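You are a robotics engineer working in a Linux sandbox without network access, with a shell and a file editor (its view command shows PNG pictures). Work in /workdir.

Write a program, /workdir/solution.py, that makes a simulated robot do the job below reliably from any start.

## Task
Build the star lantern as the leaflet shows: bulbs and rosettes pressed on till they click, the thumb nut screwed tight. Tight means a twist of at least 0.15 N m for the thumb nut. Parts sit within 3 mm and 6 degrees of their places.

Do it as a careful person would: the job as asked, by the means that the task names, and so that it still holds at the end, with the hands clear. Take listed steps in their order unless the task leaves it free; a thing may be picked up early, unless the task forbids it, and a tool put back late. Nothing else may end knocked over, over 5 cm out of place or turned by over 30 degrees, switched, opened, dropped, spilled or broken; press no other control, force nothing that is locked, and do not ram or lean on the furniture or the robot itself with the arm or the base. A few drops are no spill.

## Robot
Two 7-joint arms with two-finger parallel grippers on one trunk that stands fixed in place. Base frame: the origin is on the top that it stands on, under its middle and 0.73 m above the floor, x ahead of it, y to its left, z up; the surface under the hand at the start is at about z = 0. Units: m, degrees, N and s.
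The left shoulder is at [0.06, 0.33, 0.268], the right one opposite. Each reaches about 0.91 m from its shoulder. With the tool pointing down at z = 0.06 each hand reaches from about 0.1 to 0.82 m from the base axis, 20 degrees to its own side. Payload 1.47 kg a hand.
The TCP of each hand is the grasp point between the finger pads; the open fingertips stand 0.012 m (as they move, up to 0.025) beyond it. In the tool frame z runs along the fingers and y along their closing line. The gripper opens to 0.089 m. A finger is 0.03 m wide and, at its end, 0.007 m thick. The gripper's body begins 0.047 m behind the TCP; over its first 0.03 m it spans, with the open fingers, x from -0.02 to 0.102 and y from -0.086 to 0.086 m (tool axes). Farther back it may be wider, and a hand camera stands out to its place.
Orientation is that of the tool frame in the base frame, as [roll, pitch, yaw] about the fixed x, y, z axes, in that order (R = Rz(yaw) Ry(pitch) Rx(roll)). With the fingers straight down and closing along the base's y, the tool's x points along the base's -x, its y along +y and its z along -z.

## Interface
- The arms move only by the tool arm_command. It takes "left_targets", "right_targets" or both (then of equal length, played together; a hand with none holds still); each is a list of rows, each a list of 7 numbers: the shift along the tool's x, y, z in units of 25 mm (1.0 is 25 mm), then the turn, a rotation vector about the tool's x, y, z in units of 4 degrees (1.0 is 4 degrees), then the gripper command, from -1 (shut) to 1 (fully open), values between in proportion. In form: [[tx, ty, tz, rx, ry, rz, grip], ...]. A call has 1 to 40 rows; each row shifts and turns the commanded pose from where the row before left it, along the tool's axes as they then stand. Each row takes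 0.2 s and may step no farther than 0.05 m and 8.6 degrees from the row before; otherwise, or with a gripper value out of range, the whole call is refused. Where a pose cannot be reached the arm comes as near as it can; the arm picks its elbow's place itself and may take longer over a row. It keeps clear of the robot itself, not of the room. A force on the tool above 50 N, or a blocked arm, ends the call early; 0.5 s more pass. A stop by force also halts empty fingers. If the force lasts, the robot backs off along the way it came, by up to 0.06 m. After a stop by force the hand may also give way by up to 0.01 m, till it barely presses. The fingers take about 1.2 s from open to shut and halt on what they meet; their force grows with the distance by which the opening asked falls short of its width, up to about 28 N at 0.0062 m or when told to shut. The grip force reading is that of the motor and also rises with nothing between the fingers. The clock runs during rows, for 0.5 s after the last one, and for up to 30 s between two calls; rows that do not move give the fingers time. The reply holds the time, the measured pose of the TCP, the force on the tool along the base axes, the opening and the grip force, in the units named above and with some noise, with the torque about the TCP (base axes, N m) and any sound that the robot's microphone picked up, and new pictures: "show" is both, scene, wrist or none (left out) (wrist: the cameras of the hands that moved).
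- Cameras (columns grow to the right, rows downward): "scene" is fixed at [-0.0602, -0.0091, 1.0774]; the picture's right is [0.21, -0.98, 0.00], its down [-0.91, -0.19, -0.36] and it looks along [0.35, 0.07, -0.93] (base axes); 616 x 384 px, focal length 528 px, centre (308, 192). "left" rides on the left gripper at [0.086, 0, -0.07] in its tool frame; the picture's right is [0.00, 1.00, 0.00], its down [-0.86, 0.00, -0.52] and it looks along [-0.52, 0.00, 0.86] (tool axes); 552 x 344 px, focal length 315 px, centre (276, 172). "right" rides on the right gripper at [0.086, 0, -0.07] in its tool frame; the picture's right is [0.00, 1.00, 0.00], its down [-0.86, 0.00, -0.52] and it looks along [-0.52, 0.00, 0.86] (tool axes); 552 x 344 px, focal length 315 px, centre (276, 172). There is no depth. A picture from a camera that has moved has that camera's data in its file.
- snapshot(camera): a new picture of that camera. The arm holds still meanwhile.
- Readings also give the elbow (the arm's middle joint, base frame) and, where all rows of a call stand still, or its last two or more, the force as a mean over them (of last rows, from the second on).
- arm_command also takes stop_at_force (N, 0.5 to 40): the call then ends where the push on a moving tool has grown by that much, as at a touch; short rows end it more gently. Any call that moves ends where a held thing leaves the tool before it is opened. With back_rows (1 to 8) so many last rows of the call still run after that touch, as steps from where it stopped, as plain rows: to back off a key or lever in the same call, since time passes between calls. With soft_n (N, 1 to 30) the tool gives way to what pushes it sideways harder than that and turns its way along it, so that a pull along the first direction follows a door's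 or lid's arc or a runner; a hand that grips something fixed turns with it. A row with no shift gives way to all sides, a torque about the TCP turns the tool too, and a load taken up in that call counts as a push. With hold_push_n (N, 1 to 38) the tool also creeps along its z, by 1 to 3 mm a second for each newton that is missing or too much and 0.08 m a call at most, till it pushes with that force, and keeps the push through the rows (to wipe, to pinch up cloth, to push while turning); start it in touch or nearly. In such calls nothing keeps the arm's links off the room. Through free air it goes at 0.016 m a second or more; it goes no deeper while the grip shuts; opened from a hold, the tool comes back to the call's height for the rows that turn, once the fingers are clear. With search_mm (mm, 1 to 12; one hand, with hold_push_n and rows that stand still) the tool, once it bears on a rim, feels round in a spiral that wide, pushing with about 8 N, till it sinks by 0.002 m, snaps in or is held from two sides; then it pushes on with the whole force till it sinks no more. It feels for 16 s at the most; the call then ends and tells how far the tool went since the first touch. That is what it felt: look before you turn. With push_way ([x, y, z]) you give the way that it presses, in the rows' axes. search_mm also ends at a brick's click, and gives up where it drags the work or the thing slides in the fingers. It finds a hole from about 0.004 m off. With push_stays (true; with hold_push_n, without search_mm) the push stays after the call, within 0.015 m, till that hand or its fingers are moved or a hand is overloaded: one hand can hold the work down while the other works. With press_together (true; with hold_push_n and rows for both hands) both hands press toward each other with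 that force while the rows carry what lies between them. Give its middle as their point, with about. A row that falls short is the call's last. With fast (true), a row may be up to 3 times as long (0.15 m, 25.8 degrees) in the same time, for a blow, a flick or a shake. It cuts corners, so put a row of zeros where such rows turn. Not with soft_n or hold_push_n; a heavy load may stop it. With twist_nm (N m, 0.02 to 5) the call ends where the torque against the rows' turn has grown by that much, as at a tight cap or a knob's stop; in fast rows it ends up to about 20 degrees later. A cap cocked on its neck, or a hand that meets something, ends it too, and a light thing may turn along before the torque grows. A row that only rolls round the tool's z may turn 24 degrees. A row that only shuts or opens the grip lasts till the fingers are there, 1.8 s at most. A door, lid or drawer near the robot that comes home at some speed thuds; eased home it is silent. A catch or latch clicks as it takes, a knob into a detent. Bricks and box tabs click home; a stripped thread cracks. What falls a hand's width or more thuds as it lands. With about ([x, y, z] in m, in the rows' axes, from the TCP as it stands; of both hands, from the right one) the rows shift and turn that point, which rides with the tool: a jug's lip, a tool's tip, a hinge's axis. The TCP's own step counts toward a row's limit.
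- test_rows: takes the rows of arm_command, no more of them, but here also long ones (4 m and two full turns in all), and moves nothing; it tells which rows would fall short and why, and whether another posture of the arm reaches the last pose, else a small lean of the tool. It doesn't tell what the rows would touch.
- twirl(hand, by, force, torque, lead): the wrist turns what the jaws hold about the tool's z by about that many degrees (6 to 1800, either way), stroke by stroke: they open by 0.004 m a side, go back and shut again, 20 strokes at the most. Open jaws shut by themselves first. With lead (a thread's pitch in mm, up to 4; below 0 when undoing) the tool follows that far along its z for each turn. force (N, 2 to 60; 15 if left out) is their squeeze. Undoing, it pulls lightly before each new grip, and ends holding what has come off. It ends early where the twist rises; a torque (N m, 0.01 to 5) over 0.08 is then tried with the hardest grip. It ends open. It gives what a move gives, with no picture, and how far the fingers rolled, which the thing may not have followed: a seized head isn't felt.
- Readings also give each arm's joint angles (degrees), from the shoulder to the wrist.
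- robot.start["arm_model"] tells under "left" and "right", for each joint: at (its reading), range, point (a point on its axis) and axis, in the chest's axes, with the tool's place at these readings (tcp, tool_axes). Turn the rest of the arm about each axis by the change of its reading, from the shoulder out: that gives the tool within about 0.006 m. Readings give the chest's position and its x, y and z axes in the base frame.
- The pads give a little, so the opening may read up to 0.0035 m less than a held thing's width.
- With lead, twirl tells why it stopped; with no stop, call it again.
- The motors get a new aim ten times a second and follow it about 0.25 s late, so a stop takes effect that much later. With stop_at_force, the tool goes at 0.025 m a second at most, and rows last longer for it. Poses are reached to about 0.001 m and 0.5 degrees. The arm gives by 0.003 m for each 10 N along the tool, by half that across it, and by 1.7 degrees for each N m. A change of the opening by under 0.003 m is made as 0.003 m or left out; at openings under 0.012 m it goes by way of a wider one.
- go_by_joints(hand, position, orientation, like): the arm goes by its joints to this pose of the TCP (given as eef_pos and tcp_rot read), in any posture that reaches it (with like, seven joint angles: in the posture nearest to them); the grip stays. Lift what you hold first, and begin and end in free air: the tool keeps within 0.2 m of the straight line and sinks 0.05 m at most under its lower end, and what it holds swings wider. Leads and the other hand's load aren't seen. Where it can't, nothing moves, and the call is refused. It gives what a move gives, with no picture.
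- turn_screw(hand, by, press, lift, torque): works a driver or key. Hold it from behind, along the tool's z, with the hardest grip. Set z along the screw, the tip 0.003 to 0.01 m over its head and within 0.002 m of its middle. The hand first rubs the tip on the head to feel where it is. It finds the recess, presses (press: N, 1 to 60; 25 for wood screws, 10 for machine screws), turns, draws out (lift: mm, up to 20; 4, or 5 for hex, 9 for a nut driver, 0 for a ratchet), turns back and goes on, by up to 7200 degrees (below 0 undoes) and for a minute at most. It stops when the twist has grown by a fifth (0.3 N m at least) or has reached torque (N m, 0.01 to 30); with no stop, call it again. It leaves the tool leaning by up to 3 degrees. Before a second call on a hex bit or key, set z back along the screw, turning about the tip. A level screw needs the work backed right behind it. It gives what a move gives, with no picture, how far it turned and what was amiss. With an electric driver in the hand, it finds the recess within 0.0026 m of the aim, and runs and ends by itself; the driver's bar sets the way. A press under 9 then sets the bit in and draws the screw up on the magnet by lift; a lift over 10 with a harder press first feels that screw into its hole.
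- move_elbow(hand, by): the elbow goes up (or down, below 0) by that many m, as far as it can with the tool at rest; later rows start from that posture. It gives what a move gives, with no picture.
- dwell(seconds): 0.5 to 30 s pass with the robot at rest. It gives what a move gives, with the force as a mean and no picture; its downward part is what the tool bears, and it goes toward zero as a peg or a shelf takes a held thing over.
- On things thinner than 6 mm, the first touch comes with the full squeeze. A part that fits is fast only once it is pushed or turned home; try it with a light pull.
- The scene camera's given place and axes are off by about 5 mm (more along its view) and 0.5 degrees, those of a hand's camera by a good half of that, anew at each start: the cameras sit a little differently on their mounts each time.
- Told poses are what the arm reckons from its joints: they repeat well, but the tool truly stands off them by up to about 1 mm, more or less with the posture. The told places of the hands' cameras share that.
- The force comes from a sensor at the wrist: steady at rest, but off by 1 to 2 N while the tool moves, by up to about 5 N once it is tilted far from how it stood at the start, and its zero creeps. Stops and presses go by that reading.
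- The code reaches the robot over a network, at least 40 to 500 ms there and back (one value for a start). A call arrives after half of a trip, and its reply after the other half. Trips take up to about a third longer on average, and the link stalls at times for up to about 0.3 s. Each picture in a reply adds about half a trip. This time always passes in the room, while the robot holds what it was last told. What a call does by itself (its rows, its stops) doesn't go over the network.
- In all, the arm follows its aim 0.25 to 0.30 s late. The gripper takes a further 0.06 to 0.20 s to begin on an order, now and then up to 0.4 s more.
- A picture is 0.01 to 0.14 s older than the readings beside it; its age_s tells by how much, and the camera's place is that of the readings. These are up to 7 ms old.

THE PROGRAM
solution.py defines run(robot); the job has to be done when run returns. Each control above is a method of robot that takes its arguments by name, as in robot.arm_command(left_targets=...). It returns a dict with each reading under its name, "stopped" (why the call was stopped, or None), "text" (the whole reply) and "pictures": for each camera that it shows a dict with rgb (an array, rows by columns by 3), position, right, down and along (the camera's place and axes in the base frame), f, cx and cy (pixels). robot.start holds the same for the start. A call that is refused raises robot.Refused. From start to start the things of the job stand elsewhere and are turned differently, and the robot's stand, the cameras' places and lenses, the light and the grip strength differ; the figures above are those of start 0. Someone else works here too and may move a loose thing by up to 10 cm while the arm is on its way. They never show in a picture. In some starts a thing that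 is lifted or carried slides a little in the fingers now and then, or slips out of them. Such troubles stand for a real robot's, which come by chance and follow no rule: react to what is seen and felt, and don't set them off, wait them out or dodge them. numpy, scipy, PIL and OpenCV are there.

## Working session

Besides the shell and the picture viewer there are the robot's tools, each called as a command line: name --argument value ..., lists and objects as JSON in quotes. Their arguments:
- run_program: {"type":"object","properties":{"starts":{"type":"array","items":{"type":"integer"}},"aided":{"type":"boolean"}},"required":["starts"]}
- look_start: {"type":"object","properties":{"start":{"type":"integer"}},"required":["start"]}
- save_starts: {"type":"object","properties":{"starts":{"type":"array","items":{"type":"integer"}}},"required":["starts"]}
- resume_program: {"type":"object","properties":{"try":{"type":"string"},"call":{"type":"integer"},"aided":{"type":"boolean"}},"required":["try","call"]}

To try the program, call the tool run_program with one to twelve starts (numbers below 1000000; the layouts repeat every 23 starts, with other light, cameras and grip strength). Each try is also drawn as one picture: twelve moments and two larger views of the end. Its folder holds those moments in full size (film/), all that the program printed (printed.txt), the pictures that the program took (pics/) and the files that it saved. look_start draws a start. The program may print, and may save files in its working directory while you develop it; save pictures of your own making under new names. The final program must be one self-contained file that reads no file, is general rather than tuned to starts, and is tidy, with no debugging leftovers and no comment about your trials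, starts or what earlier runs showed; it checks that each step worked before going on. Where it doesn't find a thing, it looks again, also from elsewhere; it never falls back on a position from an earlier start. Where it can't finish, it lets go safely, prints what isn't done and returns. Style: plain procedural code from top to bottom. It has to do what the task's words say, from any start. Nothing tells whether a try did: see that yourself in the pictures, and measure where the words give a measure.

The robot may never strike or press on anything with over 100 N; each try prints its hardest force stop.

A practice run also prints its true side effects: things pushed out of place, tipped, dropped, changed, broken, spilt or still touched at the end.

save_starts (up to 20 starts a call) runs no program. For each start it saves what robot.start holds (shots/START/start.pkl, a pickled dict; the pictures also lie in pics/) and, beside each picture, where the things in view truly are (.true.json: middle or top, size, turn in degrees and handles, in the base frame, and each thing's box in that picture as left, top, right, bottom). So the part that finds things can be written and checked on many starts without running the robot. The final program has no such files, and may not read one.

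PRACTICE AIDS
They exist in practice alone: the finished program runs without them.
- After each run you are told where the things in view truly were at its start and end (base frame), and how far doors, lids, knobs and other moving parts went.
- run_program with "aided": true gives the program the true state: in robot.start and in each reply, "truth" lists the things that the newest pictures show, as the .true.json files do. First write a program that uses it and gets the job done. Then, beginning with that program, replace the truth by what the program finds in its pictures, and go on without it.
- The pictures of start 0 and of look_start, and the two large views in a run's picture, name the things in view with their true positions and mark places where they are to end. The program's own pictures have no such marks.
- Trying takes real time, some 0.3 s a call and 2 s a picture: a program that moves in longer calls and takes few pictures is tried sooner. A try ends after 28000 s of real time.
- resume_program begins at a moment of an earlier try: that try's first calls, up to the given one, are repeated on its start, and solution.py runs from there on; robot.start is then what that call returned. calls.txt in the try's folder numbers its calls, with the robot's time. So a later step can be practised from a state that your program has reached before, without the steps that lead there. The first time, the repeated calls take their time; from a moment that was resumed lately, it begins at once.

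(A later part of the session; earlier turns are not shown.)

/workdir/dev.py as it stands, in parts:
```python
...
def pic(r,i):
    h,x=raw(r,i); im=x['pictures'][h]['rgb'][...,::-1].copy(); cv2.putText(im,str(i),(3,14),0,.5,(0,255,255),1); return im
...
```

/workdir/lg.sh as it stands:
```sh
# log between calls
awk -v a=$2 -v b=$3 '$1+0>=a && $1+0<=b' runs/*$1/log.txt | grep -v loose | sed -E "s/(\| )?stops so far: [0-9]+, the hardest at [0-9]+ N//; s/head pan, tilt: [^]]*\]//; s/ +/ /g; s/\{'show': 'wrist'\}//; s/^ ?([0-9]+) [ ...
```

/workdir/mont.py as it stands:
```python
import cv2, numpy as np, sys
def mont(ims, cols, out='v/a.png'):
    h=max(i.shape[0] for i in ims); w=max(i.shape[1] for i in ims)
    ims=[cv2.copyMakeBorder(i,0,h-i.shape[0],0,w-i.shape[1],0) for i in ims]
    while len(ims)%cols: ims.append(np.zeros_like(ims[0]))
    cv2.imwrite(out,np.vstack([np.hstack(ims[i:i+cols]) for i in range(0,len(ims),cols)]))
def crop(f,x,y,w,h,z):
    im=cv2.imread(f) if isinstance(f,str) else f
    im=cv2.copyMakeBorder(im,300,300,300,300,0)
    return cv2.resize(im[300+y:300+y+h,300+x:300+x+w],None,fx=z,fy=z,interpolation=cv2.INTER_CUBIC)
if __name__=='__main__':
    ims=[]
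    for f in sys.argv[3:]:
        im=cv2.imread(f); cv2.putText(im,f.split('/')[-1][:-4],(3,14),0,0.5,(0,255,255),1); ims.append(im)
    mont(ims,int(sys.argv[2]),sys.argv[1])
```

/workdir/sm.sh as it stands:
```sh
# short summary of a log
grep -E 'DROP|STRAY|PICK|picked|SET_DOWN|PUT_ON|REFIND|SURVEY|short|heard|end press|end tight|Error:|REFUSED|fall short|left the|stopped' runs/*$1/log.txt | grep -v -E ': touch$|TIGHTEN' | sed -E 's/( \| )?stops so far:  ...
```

run_program --starts '[0,1,3,5,8,10,12,13,14,17,18,19]'

```text
start 0: the program ran to its end; ended at 1528 s after 1014 calls; force stops 0; side effects: star sun on the floor; picture: runs/036_start0/film.png
truly, at the start (base frame, m): lantern frame middle [0.35, 0.098, 0.029], turned -84.0 degrees; star point middle [0.383, -0.225, 0.019], turned 2.0 degrees; star point middle [0.132, -0.033, 0.019], turned -92.0 degrees; star point middle [0.273, -0.361, 0.019], turned -167.0 degrees; star point middle [0.412, -0.071, 0.019], turned 8.0 degrees; star point middle [0.166, -0.156, 0.019], turned -110.0 degrees; centre disc middle [0.398, -0.372, 0.006], turned 48.0 degrees; rosette middle [0.234, 0.292, 0.009], turned -133.0 degrees; plug-in bulb middle [0.216, 0.229, 0.007], turned 48.0 degrees; rosette middle [0.514, 0.468, 0.009], turned -152.0 degrees; plug-in bulb middle [0.126, 0.199, 0.007], turned 57.0 degrees; rosette middle [0.38, 0.469, 0.009], turned -144.0 degrees; plug-in bulb middle [0.429, 0.358, 0.007], turned 37.0 degrees; rosette middle [0.088, 0.13, 0.009], turned -43.0 degrees; plug-in bulb middle [0.39, 0.319, 0.007], turned -23.0 degrees; rosette middle [0.438, 0.268, 0.009], turned -88.0 degrees
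truly, at the end (base frame, m): lantern frame middle [0.345, 0.098, 0.029], turned -64.0 degrees; star point middle [0.379, 0.051, 0.025], turned -46.0 degrees; star point middle [0.328, 0.154, 0.025], turned 99.0 degrees; star point middle [0.278, 0.104, 0.025], turned 171.0 degrees; star point middle [0.391, 0.121, 0.025], turned 27.0 degrees; star point middle [0.309, 0.041, 0.025], turned -118.0 degrees; centre disc middle [-0.481, -0.548, -0.703], turned -2.0 degrees; rosette middle [0.424, 0.08, 0.015], turned 177.0 degrees; rosette middle [0.35, 0.007, 0.015], turned 171.0 degrees; rosette middle [0.378, 0.172, 0.015], turned 114.0 degrees; rosette middle [0.275, 0.157, 0.015], turned -133.0 degrees; rosette middle [0.258, 0.055, 0.015], turned -76.0 degrees; thumb nut middle [0.523, -0.129, 0.012], turned 2.0 degrees; lower pole middle [0.244, 0.619, 0.042], turned -83.0 degrees; upper pole middle [0.333, 0.629, 0.063], turned -83.0 degrees; slotted hub middle [0.175, 0.515, 0.011], turned -83.0 degrees
A bulb has slipped out of the left hand.
A bulb has slipped out of the left hand.
A star point has slipped out of the right hand.
A star point has slipped out of the right hand.
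A rosette has slipped out of the right hand.
A centre disc has slipped out of the right hand.
Not finished: a centre disc is not to be found or not to be reached. Not mounted: centre disc (1), thumb nut (1).
filled 15 cpu 101

start 1: the program ran to its end; ended at 2076 s after 1244 calls; force stops 0; side effects: none; picture: runs/036_start1/film.png
truly, at the start (base frame, m): lantern frame middle [0.272, 0.054, 0.029], turned 176.0 degrees; star point middle [0.285, -0.182, 0.019], turned -167.0 degrees; star point middle [0.267, -0.282, 0.019], turned 18.0 degrees; star point middle [0.384, -0.414, 0.019], turned 16.0 degrees; star point middle [0.394, -0.173, 0.019], turned 82.0 degrees; star point middle [0.559, -0.329, 0.019], turned -152.0 degrees; centre disc middle [0.227, -0.408, 0.006], turned -76.0 degrees; plug-in bulb middle [0.235, 0.303, 0.007], turned 176.0 degrees; rosette middle [0.306, 0.299, 0.009], turned 98.0 degrees; plug-in bulb middle [0.338, 0.357, 0.007], turned 131.0 degrees; rosette middle [0.09, 0.23, 0.009], turned 75.0 degrees; plug-in bulb middle [0.419, 0.3, 0.007], turned 76.0 degrees; rosette middle [0.448, 0.173, 0.009], turned 41.0 degrees; plug-in bulb middle [0.478, 0.413, 0.007], turned 174.0 degrees; rosette middle [0.59, 0.286, 0.009], turned 123.0 degrees; rosette middle [0.485, 0.347, 0.009], turned 44.0 degrees
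truly, at the end (base frame, m): lantern frame middle [0.264, 0.048, 0.029], turned 145.0 degrees; star point middle [0.234, 0.006, 0.025], turned -125.0 degrees; star point middle [0.326, 0.075, 0.025], turned 19.0 degrees; star point middle [0.268, 0.116, 0.025], turned 91.0 degrees; star point middle [0.211, 0.073, 0.025], turned 163.0 degrees; star point middle [0.305, 0.008, 0.025], turned -53.0 degrees; centre disc middle [0.27, 0.055, 0.039], turned 37.0 degrees; rosette middle [0.186, 0.027, 0.015], turned 168.0 degrees; rosette middle [0.216, 0.126, 0.015], turned 53.0 degrees; rosette middle [0.353, 0.03, 0.015], turned 39.0 degrees; rosette middle [0.271, -0.033, 0.015], turned 78.0 degrees; rosette middle [0.319, 0.128, 0.015], turned -57.0 degrees; thumb nut middle [0.269, 0.055, 0.057], turned 124.0 degrees; lower pole middle [0.347, 0.546, 0.042], turned -90.0 degrees; collar middle [0.257, 0.546, 0.007], turned -90.0 degrees; slotted hub middle [0.267, 0.451, 0.011], turned -90.0 degrees
A star point has slipped out of the left hand.
A star point has slipped out of the left hand.
A rosette has slipped out of the right hand.
A rosette has slipped out of the left hand.
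A centre disc has slipped out of the right hand.
A thumb nut has slipped out of the right hand.
The thumb nut is tight: 0.26 N m after 6.10 turns.
The lantern is built; 10 clicks were heard.
filled 17 cpu 131

start 3: the program ran to its end; ended at 778 s after 513 calls; force stops 0; side effects: none; picture: runs/036_start3/film.png
truly, at the start (base frame, m): lantern frame middle [0.292, -0.014, 0.029], turned -178.0 degrees; star point middle [0.366, -0.419, 0.019], turned -5.0 degrees; star point middle [0.287, -0.275, 0.019], turned 2.0 degrees; star point middle [0.216, -0.42, 0.019], turned -2.0 degrees; star point middle [0.411, -0.185, 0.019], turned 7.0 degrees; star point middle [0.48, -0.285, 0.019], turned 58.0 degrees; centre disc middle [0.029, -0.222, 0.006], turned -132.0 degrees; plug-in bulb middle [0.117, 0.157, 0.007], turned -70.0 degrees; rosette middle [0.054, 0.181, 0.009], turned 150.0 degrees; plug-in bulb middle [0.435, 0.125, 0.007], turned 139.0 degrees; rosette middle [0.395, 0.177, 0.009], turned -33.0 degrees; plug-in bulb middle [0.465, 0.338, 0.007], turned -17.0 degrees; rosette middle [0.396, 0.371, 0.009], turned 26.0 degrees; rosette middle [0.326, 0.244, 0.009], turned -17.0 degrees; plug-in bulb middle [0.236, 0.139, 0.007], turned -73.0 degrees; rosette middle [0.545, 0.307, 0.009], turned 92.0 degrees
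truly, at the end (base frame, m): lantern frame middle [0.287, -0.012, 0.029], turned 150.0 degrees; star point middle [0.366, -0.419, 0.019], turned -5.0 degrees; star point middle [0.287, -0.275, 0.019], turned 2.0 degrees; star point middle [0.216, -0.42, 0.019], turned -2.0 degrees; star point middle [0.411, -0.185, 0.019], turned 7.0 degrees; star point middle [0.48, -0.285, 0.019], turned 58.0 degrees; centre disc middle [0.029, -0.222, 0.006], turned -132.0 degrees; plug-in bulb middle [0.323, -0.041, 0.02], turned -67.0 degrees; rosette middle [0.054, 0.181, 0.009], turned 150.0 degrees; plug-in bulb middle [0.335, 0.015, 0.02], turned -91.0 degrees; rosette middle [0.395, 0.177, 0.009], turned -33.0 degrees; plug-in bulb middle [0.267, -0.046, 0.02], turned -11.0 degrees; rosette middle [0.396, 0.371, 0.009], turned 26.0 degrees; plug-in bulb middle [0.286, 0.043, 0.02], turned 125.0 degrees; rosette middle [0.326, 0.244, 0.009], turned -17.0 degrees; plug-in bulb middle [0.223, -0.017, 0.007], turned 80.0 degrees
A bulb has slipped out of the right hand.
A bulb has slipped out of the right hand.
Not finished: a bulb is not to be found or not to be reached. Not mounted: bulb (1), star point (5), rosette (5), centre disc (1), thumb nut (1).
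filled 4 cpu 55

start 5: the program ran to its end; ended at 2214 s after 1396 calls; force stops 0; side effects: none; picture: runs/036_start5/film.png
truly, at the start (base frame, m): lantern frame middle [0.374, -0.015, 0.029], turned -87.0 degrees; star point middle [0.145, 0.095, 0.019], turned 3.0 degrees; star point middle [0.289, -0.263, 0.019], turned -150.0 degrees; star point middle [0.3, -0.364, 0.019], turned -19.0 degrees; star point middle [0.398, -0.244, 0.019], turned 98.0 degrees; star point middle [0.441, -0.4, 0.019], turned -51.0 degrees; centre disc middle [0.158, -0.274, 0.006], turned 24.0 degrees; plug-in bulb middle [0.363, 0.288, 0.007], turned -57.0 degrees; plug-in bulb middle [0.44, 0.247, 0.007], turned 39.0 degrees; rosette middle [0.43, 0.348, 0.009], turned -118.0 degrees; plug-in bulb middle [0.204, -0.004, 0.007], turned 82.0 degrees; rosette middle [0.284, 0.264, 0.009], turned 13.0 degrees; plug-in bulb middle [0.191, 0.205, 0.007], turned -87.0 degrees; rosette middle [0.197, 0.306, 0.009], turned 99.0 degrees; plug-in bulb middle [0.355, 0.235, 0.007], turned -81.0 degrees; rosette middle [0.258, 0.16, 0.009], turned 123.0 degrees
truly, at the end (base frame, m): lantern frame middle [0.335, -0.073, 0.029], turned -68.0 degrees; star point middle [0.365, -0.123, 0.025], turned -51.0 degrees; star point middle [0.323, -0.017, 0.025], turned 94.0 degrees; star point middle [0.382, -0.054, 0.025], turned 22.0 degrees; star point middle [0.268, -0.061, 0.025], turned 166.0 degrees; star point middle [0.295, -0.127, 0.025], turned -122.0 degrees; centre disc middle [0.326, -0.076, 0.039], turned -31.0 degrees; rosette middle [0.245, -0.109, 0.015], turned -173.0 degrees; rosette middle [0.412, -0.097, 0.015], turned -177.0 degrees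; rosette middle [0.27, -0.008, 0.015], turned -30.0 degrees; rosette middle [0.332, -0.164, 0.015], turned 43.0 degrees; rosette middle [0.373, -0.001, 0.015], turned 94.0 degrees; thumb nut middle [0.326, -0.076, 0.057], turned 41.0 degrees; lower pole middle [0.306, 0.528, 0.042], turned -87.0 degrees; collar middle [0.216, 0.523, 0.007], turned -87.0 degrees; upper pole middle [0.396, 0.532, 0.063], turned -87.0 degrees
A bulb has slipped out of the left hand.
A bulb has slipped out of the left hand.
A star point has slipped out of the left hand.
A star point has slipped out of the left hand.
A rosette has slipped out of the right hand.
A rosette has slipped out of the right hand.
A centre disc has slipped out of the left hand.
A thumb nut has slipped out of the left hand.
The thumb nut is tight: 0.26 N m after 6.06 turns.
The lantern is built; 10 clicks were heard.
filled 17 cpu 140

start 8: the program ran to its end; ended at 2422 s after 1567 calls; force stops 0; side effects: none; picture: runs/036_start8/film.png
truly, at the start (base frame, m): lantern frame middle [0.356, 0.085, 0.029], turned -86.0 degrees; star point middle [0.619, -0.136, 0.019], turned 72.0 degrees; star point middle [0.127, -0.061, 0.019], turned -7.0 degrees; star point middle [0.357, -0.306, 0.019], turned -139.0 degrees; star point middle [0.307, -0.131, 0.019], turned -9.0 degrees; star point middle [0.437, -0.118, 0.019], turned -40.0 degrees; centre disc middle [0.116, -0.191, 0.006], turned 71.0 degrees; plug-in bulb middle [0.29, 0.287, 0.007], turned -116.0 degrees; rosette middle [0.105, 0.225, 0.009], turned 33.0 degrees; plug-in bulb middle [0.36, 0.477, 0.007], turned -170.0 degrees; rosette middle [0.191, 0.025, 0.009], turned 109.0 degrees; plug-in bulb middle [0.437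, 0.483, 0.007], turned -165.0 degrees; rosette middle [0.394, 0.366, 0.009], turned -39.0 degrees; plug-in bulb middle [0.285, 0.246, 0.007], turned 119.0 degrees; rosette middle [0.236, 0.258, 0.009], turned 16.0 degrees; plug-in bulb middle [0.146, 0.129, 0.007], turned 136.0 degrees
truly, at the end (base frame, m): lantern frame middle [0.343, 0.093, 0.029], turned -65.0 degrees; star point middle [0.328, 0.149, 0.025], turned 97.0 degrees; star point middle [0.306, 0.036, 0.025], turned -119.0 degrees; star point middle [0.276, 0.1, 0.025], turned 169.0 degrees; star point middle [0.389, 0.115, 0.025], turned 25.0 degrees; star point middle [0.376, 0.045, 0.025], turned -47.0 degrees; centre disc middle [0.336, 0.089, 0.039], turned 117.0 degrees; rosette middle [0.275, 0.153, 0.015], turned 47.0 degrees; rosette middle [0.377, 0.166, 0.015], turned 49.0 degrees; rosette middle [0.421, 0.073, 0.015], turned -95.0 degrees; rosette middle [0.255, 0.051, 0.015], turned 41.0 degrees; rosette middle [0.346, 0.002, 0.015], turned 149.0 degrees; thumb nut middle [0.335, 0.089, 0.057], turned 106.0 degrees; lower pole middle [0.257, 0.636, 0.042], turned -84.0 degrees; slotted hub middle [0.188, 0.532, 0.011], turned -84.0 degrees; upper pole middle [0.347, 0.645, 0.063], turned -84.0 degrees
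A bulb has slipped out of the left hand.
A bulb has slipped out of the left hand.
A star point has slipped out of the left hand.
A star point has slipped out of the right hand.
A star point is not fast on its seat.
A rosette has slipped out of the right hand.
A rosette has slipped out of the left hand.
A centre disc has slipped out of the left hand.
A thumb nut has slipped out of the left hand.
The thumb nut is tight: 0.25 N m after 6.07 turns.
The lantern is built; 10 clicks were heard.
filled 17 cpu 174

start 10: the program ran to its end; ended at 2261 s after 1186 calls; force stops 0; side effects: none; picture: runs/036_start10/film.png
truly, at the start (base frame, m): lantern frame middle [0.367, 0.02, 0.029], turned -91.0 degrees; star point middle [0.273, -0.336, 0.019], turned -43.0 degrees; star point middle [0.129, -0.082, 0.019], turned -110.0 degrees; star point middle [0.365, -0.401, 0.019], turned 86.0 degrees; star point middle [0.322, -0.177, 0.019], turned 106.0 degrees; star point middle [0.471, -0.398, 0.019], turned -161.0 degrees; centre disc middle [0.068, -0.236, 0.006], turned -161.0 degrees; plug-in bulb middle [0.113, 0.055, 0.007], turned 136.0 degrees; rosette middle [0.18, 0.172, 0.009], turned -86.0 degrees; plug-in bulb middle [0.439, 0.165, 0.007], turned -97.0 degrees; rosette middle [0.087, 0.171, 0.009], turned -162.0 degrees; plug-in bulb middle [0.242, 0.412, 0.007], turned -24.0 degrees; plug-in bulb middle [0.485, 0.18, 0.007], turned 103.0 degrees; rosette middle [0.34, 0.404, 0.009], turned 133.0 degrees; plug-in bulb middle [0.211, 0.047, 0.007], turned -175.0 degrees; rosette middle [0.495, 0.318, 0.009], turned -130.0 degrees
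truly, at the end (base frame, m): lantern frame middle [0.363, 0.024, 0.029], turned -73.0 degrees; star point middle [0.389, -0.029, 0.025], turned -55.0 degrees; star point middle [0.297, 0.041, 0.025], turned 161.0 degrees; star point middle [0.412, 0.039, 0.025], turned 17.0 degrees; star point middle [0.356, 0.081, 0.025], turned 89.0 degrees; star point middle [0.318, -0.026, 0.025], turned -127.0 degrees; centre disc middle [0.355, 0.021, 0.039], turned -150.0 degrees; rosette middle [0.352, -0.067, 0.015], turned -132.0 degrees; rosette middle [0.27, -0.004, 0.015], turned -145.0 degrees; rosette middle [0.437, -0.008, 0.015], turned -90.0 degrees; rosette middle [0.408, 0.091, 0.015], turned 111.0 degrees; rosette middle [0.304, 0.094, 0.015], turned -110.0 degrees; thumb nut middle [0.354, 0.021, 0.057], turned 164.0 degrees; lower pole middle [0.36, 0.576, 0.042], turned -92.0 degrees; slotted hub middle [0.277, 0.484, 0.011], turned -92.0 degrees; upper pole middle [0.45, 0.572, 0.063], turned -92.0 degrees
A bulb has slipped out of the left hand.
A star point has slipped out of the right hand.
A star point has slipped out of the right hand.
A rosette has slipped out of the left hand.
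A centre disc has slipped out of the left hand.
A thumb nut has slipped out of the left hand.
A thumb nut has slipped out of the right hand.
The thumb nut is tight: 0.24 N m after 6.03 turns.
The lantern is built; 10 clicks were heard.
filled 17 cpu 127

start 12: the program ran to its end; ended at 1954 s after 1046 calls; force stops 0; side effects: none; picture: runs/036_start12/film.png
truly, at the start (base frame, m): lantern frame middle [0.36, 0.073, 0.029], turned -94.0 degrees; star point middle [0.151, -0.167, 0.019], turned -86.0 degrees; star point middle [0.124, 0.093, 0.019], turned -3.0 degrees; star point middle [0.287, -0.276, 0.019], turned -154.0 degrees; star point middle [0.333, -0.136, 0.019], turned 1.0 degrees; star point middle [0.422, -0.278, 0.019], turned 67.0 degrees; centre disc middle [0.161, -0.36, 0.006], turned 145.0 degrees; plug-in bulb middle [0.568, 0.4, 0.007], turned 9.0 degrees; rosette middle [0.381, 0.405, 0.009], turned 95.0 degrees; plug-in bulb middle [0.312, 0.399, 0.007], turned 42.0 degrees; rosette middle [0.411, 0.297, 0.009], turned -135.0 degrees; plug-in bulb middle [0.19, 0.162, 0.007], turned -6.0 degrees; rosette middle [0.236, 0.302, 0.009], turned -155.0 degrees; plug-in bulb middle [0.107, 0.183, 0.007], turned -17.0 degrees; rosette middle [0.39, 0.229, 0.009], turned -178.0 degrees; plug-in bulb middle [0.291, 0.258, 0.007], turned -111.0 degrees
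truly, at the end (base frame, m): lantern frame middle [0.359, 0.075, 0.029], turned -76.0 degrees; star point middle [0.382, 0.022, 0.025], turned -58.0 degrees; star point middle [0.312, 0.027, 0.025], turned -130.0 degrees; star point middle [0.294, 0.096, 0.025], turned 158.0 degrees; star point middle [0.408, 0.088, 0.025], turned 14.0 degrees; star point middle [0.354, 0.133, 0.025], turned 86.0 degrees; centre disc middle [0.35, 0.073, 0.04], turned 160.0 degrees; rosette middle [0.265, 0.052, 0.015], turned 95.0 degrees; rosette middle [0.432, 0.04, 0.015], turned -170.0 degrees; rosette middle [0.303, 0.148, 0.015], turned 162.0 degrees; rosette middle [0.406, 0.141, 0.015], turned 127.0 degrees; rosette middle [0.344, -0.015, 0.015], turned -147.0 degrees; thumb nut middle [0.32, 0.04, 0.056], turned 73.0 degrees; lower pole middle [0.365, 0.6, 0.042], turned -95.0 degrees; slotted hub middle [0.277, 0.512, 0.011], turned -95.0 degrees; collar middle [0.275, 0.608, 0.007], turned -95.0 degrees
A bulb has slipped out of the left hand.
A bulb has slipped out of the left hand.
A star point has slipped out of the left hand.
A star point has slipped out of the left hand.
A centre disc has slipped out of the right hand.
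A thumb nut has slipped out of the left hand.
Not finished: a thumb nut is not to be found or not to be reached. Not mounted: thumb nut (1).
filled 16 cpu 106

start 13: the program ran to its end; ended at 1987 s after 1079 calls; force stops 0; side effects: none; picture: runs/036_start13/film.png
truly, at the start (base frame, m): lantern frame middle [0.355, -0.006, 0.029], turned -85.0 degrees; star point middle [0.637, -0.257, 0.019], turned -118.0 degrees; star point middle [0.32, -0.465, 0.019], turned 166.0 degrees; star point middle [0.464, -0.356, 0.019], turned 128.0 degrees; star point middle [0.434, -0.195, 0.019], turned -22.0 degrees; star point middle [0.331, -0.371, 0.019], turned -7.0 degrees; centre disc middle [0.166, -0.376, 0.006], turned -153.0 degrees; plug-in bulb middle [0.261, 0.192, 0.007], turned -36.0 degrees; plug-in bulb middle [0.236, -0.176, 0.007], turned -61.0 degrees; rosette middle [0.351, 0.229, 0.009], turned -144.0 degrees; plug-in bulb middle [0.274, 0.33, 0.007], turned -5.0 degrees; plug-in bulb middle [0.297, 0.143, 0.007], turned -106.0 degrees; rosette middle [0.183, 0.044, 0.009], turned 13.0 degrees; plug-in bulb middle [0.428, 0.267, 0.007], turned 175.0 degrees; rosette middle [0.429, 0.184, 0.009], turned -88.0 degrees; thumb nut middle [0.168, -0.111, 0.012], turned 133.0 degrees
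truly, at the end (base frame, m): lantern frame middle [0.35, -0.005, 0.029], turned -66.0 degrees; star point middle [0.382, -0.054, 0.025], turned -48.0 degrees; star point middle [0.312, -0.062, 0.025], turned -119.0 degrees; star point middle [0.283, 0.003, 0.025], turned 169.0 degrees; star point middle [0.397, 0.016, 0.025], turned 25.0 degrees; star point middle [0.335, 0.051, 0.025], turned 96.0 degrees; centre disc middle [0.342, -0.01, 0.039], turned -93.0 degrees; rosette middle [0.386, 0.067, 0.015], turned -43.0 degrees; rosette middle [0.428, -0.027, 0.015], turned 163.0 degrees; rosette middle [0.352, -0.097, 0.015], turned 63.0 degrees; rosette middle [0.283, 0.056, 0.015], turned 41.0 degrees; rosette middle [0.262, -0.045, 0.015], turned -94.0 degrees; thumb nut middle [0.342, -0.009, 0.057], turned 56.0 degrees; hub cover middle [0.315, 0.422, 0.004], turned -84.0 degrees
A bulb has slipped out of the right hand.
A star point has slipped out of the right hand.
A rosette has slipped out of the right hand.
A rosette has slipped out of the right hand.
A centre disc has slipped out of the right hand.
A thumb nut has slipped out of the left hand.
The thumb nut is tight: 0.25 N m after 6.10 turns.
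The lantern is built; 10 clicks were heard.
filled 17 cpu 109

start 14: the program ran to its end; ended at 1874 s after 1219 calls; force stops 0; side effects: none; picture: runs/036_start14/film.png
truly, at the start (base frame, m): lantern frame middle [0.358, -0.074, 0.029], turned -96.0 degrees; star point middle [0.028, -0.209, 0.019], turned 127.0 degrees; star point middle [0.314, -0.452, 0.019], turned -125.0 degrees; star point middle [0.224, -0.468, 0.019], turned 84.0 degrees; star point middle [0.457, -0.536, 0.019], turned -113.0 degrees; star point middle [0.297, -0.297, 0.019], turned 150.0 degrees; plug-in bulb middle [0.503, 0.195, 0.007], turned -132.0 degrees; rosette middle [0.269, 0.096, 0.009], turned 129.0 degrees; plug-in bulb middle [0.202, -0.048, 0.007], turned -133.0 degrees; rosette middle [0.179, 0.209, 0.009], turned -50.0 degrees; plug-in bulb middle [0.477, 0.159, 0.007], turned 73.0 degrees; rosette middle [0.361, 0.145, 0.009], turned 39.0 degrees; plug-in bulb middle [0.163, 0.053, 0.007], turned 6.0 degrees; rosette middle [0.412, 0.262, 0.009], turned -144.0 degrees; plug-in bulb middle [0.184, -0.156, 0.007], turned -55.0 degrees; rosette middle [0.293, 0.163, 0.009], turned -63.0 degrees
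truly, at the end (base frame, m): lantern frame middle [0.352, -0.075, 0.029], turned -79.0 degrees; star point middle [0.35, -0.016, 0.025], turned 84.0 degrees; star point middle [0.289, -0.052, 0.025], turned 155.0 degrees; star point middle [0.372, -0.129, 0.025], turned -61.0 degrees; star point middle [0.302, -0.121, 0.025], turned -133.0 degrees; star point middle [0.402, -0.064, 0.025], turned 12.0 degrees; centre disc middle [0.343, -0.077, 0.039], turned -44.0 degrees; rosette middle [0.257, -0.094, 0.015], turned 143.0 degrees; rosette middle [0.333, -0.164, 0.015], turned 64.0 degrees; rosette middle [0.3, 0.0, 0.015], turned -7.0 degrees; rosette middle [0.403, -0.012, 0.015], turned 157.0 degrees; rosette middle [0.423, -0.113, 0.015], turned -88.0 degrees; thumb nut middle [0.343, -0.076, 0.057], turned -74.0 degrees; lower pole middle [0.377, 0.461, 0.042], turned -96.0 degrees; collar middle [0.288, 0.47, 0.007], turned -96.0 degrees; slotted hub middle [0.288, 0.374, 0.011], turned -96.0 degrees
A bulb has slipped out of the left hand.
A bulb has slipped out of the right hand.
A star point has slipped out of the left hand.
A star point has slipped out of the left hand.
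A rosette has slipped out of the right hand.
A rosette has slipped out of the left hand.
A centre disc has slipped out of the right hand.
A thumb nut has slipped out of the right hand.
The thumb nut is tight: 0.25 N m after 6.13 turns.
The lantern is built; 10 clicks were heard.
filled 17 cpu 131

start 17: the program ran to its end; ended at 1599 s after 1019 calls; force stops 0; side effects: none; picture: runs/036_start17/film.png
truly, at the start (base frame, m): lantern frame middle [0.362, 0.028, 0.029], turned -89.0 degrees; star point middle [0.169, 0.041, 0.019], turned -72.0 degrees; star point middle [0.405, -0.168, 0.019], turned -132.0 degrees; star point middle [0.29, -0.267, 0.019], turned 23.0 degrees; star point middle [0.183, -0.226, 0.019], turned -75.0 degrees; star point middle [0.283, -0.393, 0.019], turned 19.0 degrees; centre disc middle [0.53, -0.34, 0.006], turned -98.0 degrees; plug-in bulb middle [0.392, 0.226, 0.007], turned 24.0 degrees; rosette middle [0.349, 0.378, 0.009], turned -166.0 degrees; rosette middle [0.053, 0.201, 0.009], turned 133.0 degrees; plug-in bulb middle [0.187, 0.124, 0.007], turned -11.0 degrees; rosette middle [0.395, 0.292, 0.009], turned 8.0 degrees; plug-in bulb middle [0.552, 0.347, 0.007], turned 41.0 degrees; rosette middle [0.418, 0.378, 0.009], turned -161.0 degrees; plug-in bulb middle [0.178, 0.231, 0.007], turned -29.0 degrees; rosette middle [0.289, 0.26, 0.009], turned -30.0 degrees
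truly, at the end (base frame, m): lantern frame middle [0.357, 0.034, 0.029], turned -70.0 degrees; star point middle [0.386, -0.017, 0.025], turned -52.0 degrees; star point middle [0.315, -0.02, 0.025], turned -124.0 degrees; star point middle [0.347, 0.091, 0.025], turned 92.0 degrees; star point middle [0.406, 0.051, 0.025], turned 20.0 degrees; star point middle [0.291, 0.047, 0.025], turned 163.0 degrees; centre disc middle [0.348, 0.03, 0.039], turned -16.0 degrees; rosette middle [0.352, -0.058, 0.015], turned 76.0 degrees; rosette middle [0.266, 0.0, 0.015], turned -51.0 degrees; rosette middle [0.295, 0.1, 0.015], turned -44.0 degrees; rosette middle [0.398, 0.103, 0.015], turned -135.0 degrees; rosette middle [0.434, 0.006, 0.015], turned -61.0 degrees; thumb nut middle [0.349, 0.03, 0.057], turned -9.0 degrees; lower pole middle [0.304, 0.603, 0.042], turned -88.0 degrees; slotted hub middle [0.227, 0.506, 0.011], turned -88.0 degrees; collar middle [0.214, 0.6, 0.007], turned -88.0 degrees
A star point has slipped out of the right hand.
A rosette has slipped out of the right hand.
A centre disc has slipped out of the right hand.
A thumb nut has slipped out of the right hand.
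The thumb nut is tight: 0.24 N m after 6.06 turns.
The lantern is built; 10 clicks were heard.
filled 17 cpu 105

start 18: the program ran to its end; ended at 953 s after 632 calls; force stops 0; side effects: star bulb1 on the floor; picture: runs/036_start18/film.png
truly, at the start (base frame, m): lantern frame middle [0.369, -0.054, 0.029], turned -94.0 degrees; star point middle [0.491, -0.403, 0.019], turned -158.0 degrees; star point middle [0.249, -0.288, 0.019], turned 91.0 degrees; star point middle [0.149, -0.219, 0.019], turned 52.0 degrees; star point middle [0.369, -0.269, 0.019], turned -23.0 degrees; star point middle [0.351, -0.442, 0.019], turned -176.0 degrees; centre disc middle [0.194, -0.385, 0.006], turned 20.0 degrees; plug-in bulb middle [0.066, 0.177, 0.007], turned -179.0 degrees; rosette middle [0.274, 0.314, 0.009], turned -171.0 degrees; plug-in bulb middle [0.316, 0.118, 0.007], turned -40.0 degrees; rosette middle [0.253, 0.172, 0.009], turned -56.0 degrees; plug-in bulb middle [0.364, 0.13, 0.007], turned -61.0 degrees; rosette middle [0.441, 0.107, 0.009], turned 20.0 degrees; plug-in bulb middle [0.357, 0.34, 0.007], turned -11.0 degrees; rosette middle [0.148, -0.032, 0.009], turned 173.0 degrees; rosette middle [0.397, 0.209, 0.009], turned -93.0 degrees
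truly, at the end (base frame, m): lantern frame middle [0.367, -0.053, 0.029], turned -76.0 degrees; star point middle [0.491, -0.403, 0.019], turned -158.0 degrees; star point middle [0.249, -0.288, 0.019], turned 91.0 degrees; star point middle [0.149, -0.22, 0.019], turned 53.0 degrees; star point middle [0.369, -0.269, 0.019], turned -23.0 degrees; star point middle [0.351, -0.442, 0.019], turned -176.0 degrees; centre disc middle [0.194, -0.385, 0.006], turned 20.0 degrees; plug-in bulb middle [0.405, -0.043, 0.02], turned -32.0 degrees; rosette middle [0.274, 0.314, 0.009], turned -171.0 degrees; rosette middle [0.253, 0.172, 0.009], turned -56.0 degrees; plug-in bulb middle [0.327, -0.092, 0.02], turned 35.0 degrees; rosette middle [0.441, 0.107, 0.009], turned 20.0 degrees; plug-in bulb middle [0.361, -0.007, 0.02], turned 132.0 degrees; rosette middle [0.148, -0.032, 0.009], turned 173.0 degrees; plug-in bulb middle [0.314, -0.037, 0.02], turned -10.0 degrees; rosette middle [0.397, 0.209, 0.009], turned -93.0 degrees
A bulb has slipped out of the left hand.
A bulb has slipped out of the left hand.
Not finished: a bulb is not to be found or not to be reached. Not mounted: bulb (1), star point (5), rosette (5), centre disc (1), thumb nut (1).
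filled 4 cpu 68

start 19: the program ran to its end; ended at 1762 s after 1150 calls; force stops 0; side effects: none; picture: runs/036_start19/film.png
truly, at the start (base frame, m): lantern frame middle [0.349, -0.024, 0.029], turned -96.0 degrees; star point middle [0.227, -0.231, 0.019], turned -17.0 degrees; star point middle [0.441, -0.362, 0.019], turned 75.0 degrees; star point middle [0.292, -0.418, 0.019], turned 72.0 degrees; star point middle [0.365, -0.193, 0.019], turned 162.0 degrees; star point middle [0.152, -0.115, 0.019], turned -101.0 degrees; centre disc middle [-0.005, -0.236, 0.006], turned 143.0 degrees; plug-in bulb middle [0.333, 0.2, 0.007], turned -111.0 degrees; rosette middle [0.413, 0.347, 0.009], turned -94.0 degrees; plug-in bulb middle [0.396, 0.271, 0.007], turned -60.0 degrees; rosette middle [0.125, -0.011, 0.009], turned 43.0 degrees; plug-in bulb middle [0.287, 0.167, 0.007], turned -110.0 degrees; rosette middle [0.296, 0.345, 0.009], turned 61.0 degrees; plug-in bulb middle [0.347, 0.318, 0.007], turned 112.0 degrees; rosette middle [0.431, 0.131, 0.009], turned 66.0 degrees; plug-in bulb middle [0.166, 0.146, 0.007], turned -146.0 degrees
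truly, at the end (base frame, m): lantern frame middle [0.281, 0.031, 0.029], turned -76.0 degrees; star point middle [0.331, 0.044, 0.025], turned 14.0 degrees; star point middle [0.276, 0.089, 0.025], turned 86.0 degrees; star point middle [0.216, 0.052, 0.025], turned 158.0 degrees; star point middle [0.233, -0.017, 0.025], turned -130.0 degrees; star point middle [0.304, -0.022, 0.025], turned -58.0 degrees; centre disc middle [0.272, 0.03, 0.039], turned 151.0 degrees; rosette middle [0.354, -0.004, 0.015], turned 153.0 degrees; rosette middle [0.187, 0.008, 0.015], turned -15.0 degrees; rosette middle [0.266, -0.059, 0.015], turned 12.0 degrees; rosette middle [0.328, 0.097, 0.015], turned -115.0 degrees; rosette middle [0.225, 0.104, 0.015], turned 179.0 degrees; thumb nut middle [0.272, 0.029, 0.057], turned 170.0 degrees; lower pole middle [0.37, 0.517, 0.042], turned -96.0 degrees; collar middle [0.28, 0.526, 0.007], turned -96.0 degrees; slotted hub middle [0.281, 0.43, 0.011], turned -96.0 degrees
A bulb has slipped out of the left hand.
A star point has slipped out of the left hand.
A rosette has slipped out of the left hand.
A rosette has slipped out of the left hand.
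A centre disc has slipped out of the right hand.
A thumb nut has slipped out of the right hand.
The thumb nut is tight: 0.24 N m after 6.11 turns.
The lantern is built; 10 clicks were heard.
filled 17 cpu 128
```

```bash
cd /workdir; bash sm.sh 036_start3 1800 | tail -c 900; echo; bash sm.sh 036_start12 9000 | tail -c 500; echo; bash sm.sh 036_start8 9000 | grep -o "| [0-9]* sta.*" | cut -c1-1200; grep -h "left the tool" runs/02[2-9]*/log.txt runs/03*/log.txt | awk '{print $4,$5,$6,$7,$8,$9,$10}' | cut -c1-42 | tr '\n' ';' | cut -c1-2500
```

```text
SURVEY 0 REFIND | 76 bul(456,340) l dn | 93 bul(120,-130) l on s5.9 s5.8 s1.8 s2.5 snap31 | 130 bul(443,117) r dn | 147 bul(420,275) r on s2.3 snap18 | 178 bul(162,293) r dn | 196 bul(420,275) r on s1.7 snap24 | 228 bul(116,166) r dn | 245 bul(420,275) r DROP thud0 SURVEY 0 293 PICK RESCUE [350.5 98.2 15. ] lean 5 score 0.71 dn | 321 bul(420,275) l on s2.4 snap15 | 353 bul(233,146) r dn | 371 bul(225,185) r DROP thud-0 394 PICK RESCUE [221.9 -17.2 15. ] lean 93 score 0.83 SURVEY 0 SURVEY 1 SURVEY -1 SURVEY 2 


4) l dn | 629 sta(315,-145) l on s1.4 | 651 sta(116,91) r on s1.6 | 678 ros(392,229) r on s7.1 s8.6 dn | 704 ros(375,-160) r on s3.3 snap11 | 727 ros(413,297) l on s7.5 s3.4 snap1 | 751 ros(381,404) l on s7.4 s3.3 snap2 | 772 ros(484,252) l on s3.4 snap8 | 794 ros(237,301) r dn | 812 ros(375,-160) r on s2.6 snap8 | 839 cen(161,-362) r DROP thud0 859 PICK RESCUE [ 232. -376.2 15. ] lean 2 score 0.99 dn | 894 cen(345,-295) l on s1.3 | 919 thu(219,-72) l DROP SURVEY 0 SURVEY 1 SURVEY -1 SURVEY 2 


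| 505 sta(300,-130) l on s1.5 | 527 sta(363,-300) l dn | 543 sta(435,-235) l DROP 564 PICK RESCUE [257.4 -70.8 15. ] lean 91 score 0.87 dn | 600 sta(270,-115) l on s1.5 | 622 sta(429,-112) l on s1.5 | 643 sta(119,-60) l on s3.0 s4.9 dn | 669 sta(270,-100) l on s3.8 s3.1 dn 703 PICK RESCUE [227. -71.4 15. ] lean 1 score 0.70 dn | 730 sta(225,-70) l on s27.5 s27.0 s25.0 srch s6.1 dn | 759 sta(225,-100) l on s1.9 | 779 sta(618,-143) r DROP 802 PICK RESCUE [304.9 188.4 15. ] lean 154 score 0.97 dn 838 PICK RESCUE [ 252.8 -101.3 15. ] lean 90 score 0.90 dn | 866 sta(270,-100) l on s1.7 904 PICK RESCUE [486.3 -37.1 15. ] lean 150 score 0.90 dn 941 PICK RESCUE [ 451.8 -240.1 15. ] lean 90 score 0.88 dn 981 PICK RESCUE [ 402.4 -229.5 15. ] lean 90 score 0.88 dn | 1013 sta(375,275) r on s1.0 | 1039 ros(394,366) l on s7.0 s7.1 s1.9 s2.4 snap9 | 1065 ros(192,323) r dn | 1082 ros(390,290) r on s3.0 snap8 | 1105 ros(234,255) r DROP thud-0 1126 PICK RESCUE [268.3 259.4 15. ] lean 2 score 0.86 dn | 1157 ros(225,-100) l on s2.6 snap11 | 1179 ros(191,24) l DROP thud0 1199 PICK RESCUE [194.4 9. 15. ] lean 177 score 0.97 dn 1238 PICK RESCUE [219.2 -99.8 15. ] lean 98 score 0.83 dn | 1268 ros(225,-100
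arm_c l [ 345.1 -296.2 139.6] F;arm_c l [404.7 334.4 140. ] F;arm_c r [134.4 250.5 28.4] F [1.0,;go_by l [ 392.7 -115.2 150.3] F;go_by l [ 264.7 -187.9 140.1] F;arm_c l [373.1 488.5 33.4] F [-0.2,;go_by l [ 368.9 -112.9 146.9] F;arm_c l [ 176.7 -137.9 126.4] F;go_by l [444.9 322.2 143.8] F [-0.2,;arm_c l [ 223.7 -130. 125.8] F;arm_c l [ 225.4 -178.8 179.7] F;arm_c r [378.5 23.3 52.6] F [-0.1,;arm_c l [353.5 12.8 52.3] F [0.0,;arm_c r [366.7 -11.1 51.9] F [-0.2,;arm_c r [134.6 251.1 44.5] F [-0.1,;go_by r [314.1 -35.3 140.3] F [-0.2,;go_by l [ 255. -105.3 151. ];go_by r [ 404.9 -249.4 140.2] F;arm_c r [392.9 245.2 140.6] F [0.7,;arm_c r [260.8 312.1 139.9] F [0.5,;arm_c l [281.9 324.9 101.8] F [-0.4,;go_by r [136.8 111.5 140.8] F [-1.7,;arm_c l [133. -73.7 79.9] F [0.5,;arm_c r [344.9 245.7 57.8] F [-0.7,;go_by l [ 405. -205.7 140.4] F;go_by r [349. 273.7 141.9] F [-3.5,;
```

```bash
cd /workdir && bash lg.sh 036_start8 643 664 130 | grep -v ranked; echo ...; bash lg.sh 036_start8 738 752 130| grep -v ranked; echo ...; bash lg.sh 036_start8 876 892 130| grep -v ranked
```

```text
643 l [382.3 45.4 140.2] F [-1.6, -0.5, 0.5] w 18.7  
643 view 119 left
643 fit frame [119] [346.2 83. 0.1 26.3 0. 0. ] moved [-0.3 -0.2 0.2 0. 0. 0. ] share 0.99
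643 shows star point 119 True 0.94 7197
643 end put_on None
643 PICK star point [119.4 -60.1 0. 354. 0. 0. ]
644 l [382.2 45.4 140.2] F [-1.6, -0.6, 0.3] w 22.8 
645 . go_by l [118.9 -60. 139.8] F [-1.0, -0.4, 0.0] w 22.8 [ 82 -7 -1 140 0 47 75] 
647 l [119.4 -60. 139.7] F [-1.0, -0.4, 0.1] w 22.8  
647 view 120 left
647 fit star point [120] [119.2 -59.6 -0. 353.5 0. 0. ] moved [-0.5 0. -0. -0.5 0. 0. ] share 0.93
648 l [119.3 -59.5 79.7] F [-1.4, -0.5, 0.2] w 22.8 
649 l [119.3 -59.5 79.7] F [-1.4, -0.3, 0.2] w 22.8  
649 view 121 left
649 fit star point [120, 121] [119.5 -59.7 0.2 353.5 0. 0. ] moved [ 0.3 -0.1 0.2 -0. 0. 0. ] share 0.97
650 l [119.2 -59.3 52.9] F [-0.7, -0.4, 0.2] w 22.8 {'stop_at_force': 4} 
651 l [119.1 -59.2 52.8] F [-0.8, -0.4, 0.4] w 12.0 
652 l [118.9 -59.7 80.3] F [-1.2, -0.8, 0.4] w 12.0 
653 l [119.3 -59. 139.7] F [-1.0, -0.4, -0.4] w 12.0 
653 picked left [ 0.5 -0. 52.6]
653 PUT_ON left
654 . go_by l [322.4 38. 140.3] F [-1.1, -0.2, 0.0] w 12.0 [ 51 -7 -3 141 0 47 -69] 
656 l [322.3 37.7 140.3] F [-1.2, -0.3, 0.1] w 12.0  
656 view 122 left
656 fit frame [122] [346.3 83. -0.3 26.2 0. 0. ] moved [ 0.1 0.1 -0.4 -0. 0. 0. ] share 1.00
657 l [321.8 37.3 92.7] F [-0.8, -0.6, 0.2] w 12.0 
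658 l [321.8 37.7 92.6] F [-1.1, -0.5, 0.2] w 12.0  
658 view 123 left
658 fit frame [123] [345.9 83.2 -0.3 26.2 0. 0. ] moved [-0.3 0.2 -0. 0. 0. 0. ] share 0.97
659 l [322. 37.2 88.4] F [-0.9, -0.2, -0.1] w 12.0 
659 short 30.1 [ 0. -0.3]
660 l [322.7 37.4 61.4] F [-1.5, 1.0, 3.3] w 12.0 {'stop_at_force': 8} 
661 l [322.6 37.6 61.3] F [-0.5, -0.3, 7.8] w 12.0 
661 short 3.0 [ 0.6 -0.3]
662 l [322.3 37.6 63.2] F [-0.7, -0.1, 0.2] w 12.0 
662 short 4.9 [0.3 0.1]
663 l [322.3 37.3 140.4] F [-1.3, -0.2, -0.2] w 12.0 
663 SET_DOWN left
664 . go_by l [270.8 -98.6 139.6] F [-1.0, -0.4, 0.0] w 12.0 [ 56 8 8 123 -1 50 -55] 
...
738 l [225.3 -70.6 80.5] F [-1.1, -0.4, 0.0] w 12.0 
739 l [225. -70.3 140.7] F [-1.4, -0.3, 0.1] w 12.0 
739 picked left [ 0.1 -0. 53. ]
739 PUT_ON left
740 . go_by l [295.3 92.5 139.8] F [-1.2, -0.6, 0.3] w 12.0 [ 48 -19 -2 152 -1 47 37] 
742 l [294.2 92.1 139.9] F [-1.6, -0.5, -0.2] w 12.0  
742 view 136 left
742 fit frame [136] [344.5 87.7 -0.1 26. 0. 0. ] moved [-1.3 4.4 -0.2 -0.2 0. 0. ] share 0.84
743 l [293.1 97.4 92.4] F [-1.5, 0.0, 0.1] w 12.0 
744 l [293. 97.2 92.7] F [-1.4, -0.4, 0.1] w 12.0  
744 view 137 left
744 fit frame [137] [344.7 87.7 -0.1 26. 0. 0. ] moved [ 0.2 -0. -0.1 -0. 0. 0. ] share 0.75
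745 l [293.3 97.1 88.3] F [-1.3, -0.5, -0.1] w 12.0 
745 short 29.4 [-0. 0.2]
746 l [293.9 95.2 86.4] F [-1.7, -1.2, 1.1] w 12.0 {'stop_at_force': 8} stopped in row 5 (left hand): touch
746 short 27.5 [ 0.6 -1.7]
747 l [293.7 96.3 85.9] F [-1.3, -1.0, -0.1] w 12.0 {'stop_at_force': 8} stopped in row 4 (left hand): touch
747 short 27.0 [ 0.5 -0.9]
748 l [293.8 95.5 85.2] F [-1.4, -2.7, 5.5] w 12.0 
749 l [293.1 95.9 85.1] F [-0.1, -2.4, 5.5] w 12.0 
750 l [293.2 94.7 83.9] F [-0.1, -3.4, 6.6] w 12.0 
750 short 25.0 [ 0.5 -2.4]
751 l [291.7 93.1 64.2] F [-1.9, -0.1, 0.6] w 12.0 {'hold_push_n': 9, 'search_mm': 3} the left tool went since the first touch: [-
752 l [291.6 93.1 65. ] F [-1.3, -0.8, -0.5] w 12.0 
752 short 6.1 [-2.9 -3.4]
...
876 l [ 268.5 -101.3 80. ] F [-1.1, -0.5, -0.1] w 12.0 
877 l [ 268.9 -101.2 139.8] F [-1.3, -0.2, -0.1] w 12.0 
877 picked left [ 0. -0. 53.]
877 PUT_ON left
878 . go_by l [293.3 96.9 140.2] F [-0.9, -0.4, -0.1] w 12.0 [ 43 -20 2 152 1 48 34] 
880 l [293.4 96.7 140.2] F [-1.1, -0.5, 0.1] w 12.0  
880 view 160 left
880 fit frame [160] [344.7 87.5 -0.2 25.9 0. 0. ] moved [ 0.1 -0.2 -0. 0. 0. 0. ] share 0.95
881 l [293.5 96.4 92.9] F [-1.3, -0.2, 0.0] w 12.0 
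882 l [293.4 96.3 93.2] F [-1.3, -0.3, -0.1] w 12.0  
882 view 161 left
882 fit frame [161] [344.8 87.7 -0.1 25.9 0. 0. ] moved [ 0.1 0.1 0.1 -0. 0. 0. ] share 0.98
883 l [293.3 96.5 89. ] F [-1.4, -0.7, 0.0] w 12.0 
883 short 30.1 [-0.3 -0.3]
884 l [293.7 96.5 60.6] F [-1.2, -0.1, 0.1] w 12.0 {'stop_at_force': 8} 
884 short 1.7 [ 0.1 -0.2]
885 l [293.8 96.5 60.6] F [-1.1, -0.2, 0.4] w 12.0  
885 view 162 left
885 fit frame [162] [344.8 87.9 0.1 25.9 0. 0. ] moved [ 0. 0.2 0.2 -0. 0. 0. ] share 1.00
886 l [293.8 96.5 60.5] F [-1.2, -0.4, 0.5] w 18.7 
887 l [293.2 97. 140.8] F [-1.2, -0.3, 0.2] w 18.7 
887 MOUNTED? star point 2
888 l [293.4 96.8 140.4] F [-1.2, -0.3, 0.2] w 18.7  
888 view 163 left
888 fit frame [163] [344.5 87.8 -0.1 25.9 0. 0. ] moved [-0.3 -0.1 -0.1 0. 0. 0. ] share 0.96
888 shows star point 163 True 0.92 7668
888 end put_on None
888 INSPECT star point
889 l [293.3 96.9 140.3] F [-1.1, -0.2, 0.1] w 13.9 
890 . go_by l [289.1 73. 162.1] F [-1.5, -0.8, 0.4] w 13.9 [ 56 -24 2 154 -28 46 92] 
892 l [289.2 73.1 161.9] F [-1.4, -0.6, 0.5] w 13.9  
892 view 164 left
892 fit frame [164] [344.4 87.9 0.1 25.9 0. 0. ] moved [-0.1 0.1 0.2 -0. 0. 0. ] share 1.00
892 shows star point 164 True 0.92 5623
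892 shows star point 164 False 0.03 5882
892 shows star point 164 True 0.93 5038
892 shows star point 164 True 0.93 5430
892 shows star point 164 True 0.93 6163
```

```bash
cd /workdir && bash lg.sh 036_start8 679 692 130| grep -v ranked; bash lg.sh 036_start8 768 780 130| grep -v ranked | grep -v view; cat > t86.py <<'E'
from dev import *
r=sys.argv[1]; mont([cv2.resize(pic(r,int(i)),None,fx=.8,fy=.8) for i in sys.argv[2:]],3)
E
python3 t86.py 036_start8 119 122 126 128 136 140 142 160 164
```

```text
679 . go_by l [294.6 92.8 140.2] F [-1.2, 0.0, 0.0] w 12.0 [ 46 -19 -1 152 -1 48 -144] 
681 l [294.7 92.4 140.3] F [-1.2, -0.2, -0.1] w 12.0  
681 view 126 left
681 fit frame [126] [346.1 83.4 0.1 26.2 0. 0. ] moved [ 0.1 0.1 0.4 -0. 0. 0. ] share 1.00
682 l [294.4 92.2 92.2] F [-1.3, -0.3, -0.4] w 12.0 
683 l [294.5 92. 92.5] F [-1.0, -0.2, -0.1] w 12.0  
683 view 127 left
683 fit frame [127] [345.8 83.3 0.2 26.2 0. 0. ] moved [-0.3 -0.1 0. -0. 0. 0. ] share 0.99
684 l [294.7 92. 88.7] F [-1.1, -0.2, -0.4] w 12.0 
684 short 30.4 [ 0.2 -0. ]
685 l [294.8 92. 62.4] F [-1.9, 0.9, 5.1] w 12.0 {'stop_at_force': 8} 
686 l [294.9 91.9 62.1] F [-0.3, 1.1, 7.3] w 12.0 
686 short 3.8 [ 0.1 -0.2]
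687 l [293.9 95.5 61. ] F [-4.4, -3.5, 9.9] w 12.0 {'hold_push_n': 9, 'search_mm': 3} the left tool went since the first touch: [-
688 l [293.4 96.8 61. ] F [-1.4, -1.5, 1.2] w 12.0 
689 l [293.3 97. 61.4] F [-1.1, -0.7, -0.9] w 12.0 
689 short 3.1 [-1. 4.8]
690 l [294. 97.6 140.2] F [-1.2, -0.2, -0.6] w 12.0 
690 SET_DOWN left
691 . go_by l [225.4 -68.8 140.1] F [-1.2, -0.4, 0.1] w 12.0 [ 64 0 3 133 0 48 -142] 
768 l [ 224.6 -100.1 140.9] F [-1.6, -0.6, 0.0] w 12.0 
768 picked left [ 0. -0. 53.1]
768 PUT_ON left
769 . go_by l [320.6 42.2 139.6] F [-1.6, -0.3, -0.6] w 12.0 [ 50 -8 -2 142 0 46 110] 
771 l [320.6 41.5 140.3] F [-1.4, -0.6, -0.2] w 12.0  
771 fit frame [140] [344.5 87.9 -0.1 25.9 0. 0. ] moved [-0.2 0.2 0.1 -0. 0. 0. ] share 0.99
772 l [320.2 41.8 93.5] F [-1.2, -0.3, 0.0] w 12.0 
773 l [320. 41.9 93.7] F [-1.4, -0.4, -0.1] w 12.0  
773 fit frame [141] [344.5 88.1 -0. 25.9 0. 0. ] moved [ 0. 0.2 0. -0. 0. 0. ] share 0.99
774 l [320.1 41.9 89.3] F [-1.7, -0.4, -0.4] w 12.0 
774 short 30.2 [ 0.1 -0.3]
775 l [320.2 42.2 61. ] F [-1.3, -0.6, 0.1] w 12.0 {'stop_at_force': 8} 
775 short 1.9 [ 0.2 -0. ]
776 l [320.3 42.2 61.2] F [-1.5, -0.2, 0.0] w 12.0  
776 fit frame [142] [345. 88.2 0.1 25.9 0. 0. ] moved [ 0.4 0.1 0.1 -0. 0. 0. ] share 1.00
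777 l [320.3 42.1 61.2] F [-1.5, -0.6, 0.2] w 18.7 
778 l [319.9 42.2 140.9] F [-1.3, -0.4, 0.4] w 18.7 
778 MOUNTED? star point 3
779 l [319.8 42.1 140.8] F [-1.2, -0.2, 0.3] w 18.7  
779 fit frame [143] [344.6 87.7 -0.2 25.9 0. 0. ] moved [-0.4 -0.5 -0.2 -0. 0. 0. ] share 0.97
779 shows star point 143 True 0.91 7543
779 end put_on None
779 PICK star point [ 618. -143.8 -0. 72. 0. 0. ]
780 r [ 211. -547.5 408.6] F [-0.9, -0.5, -0.7] w 22.8 
```

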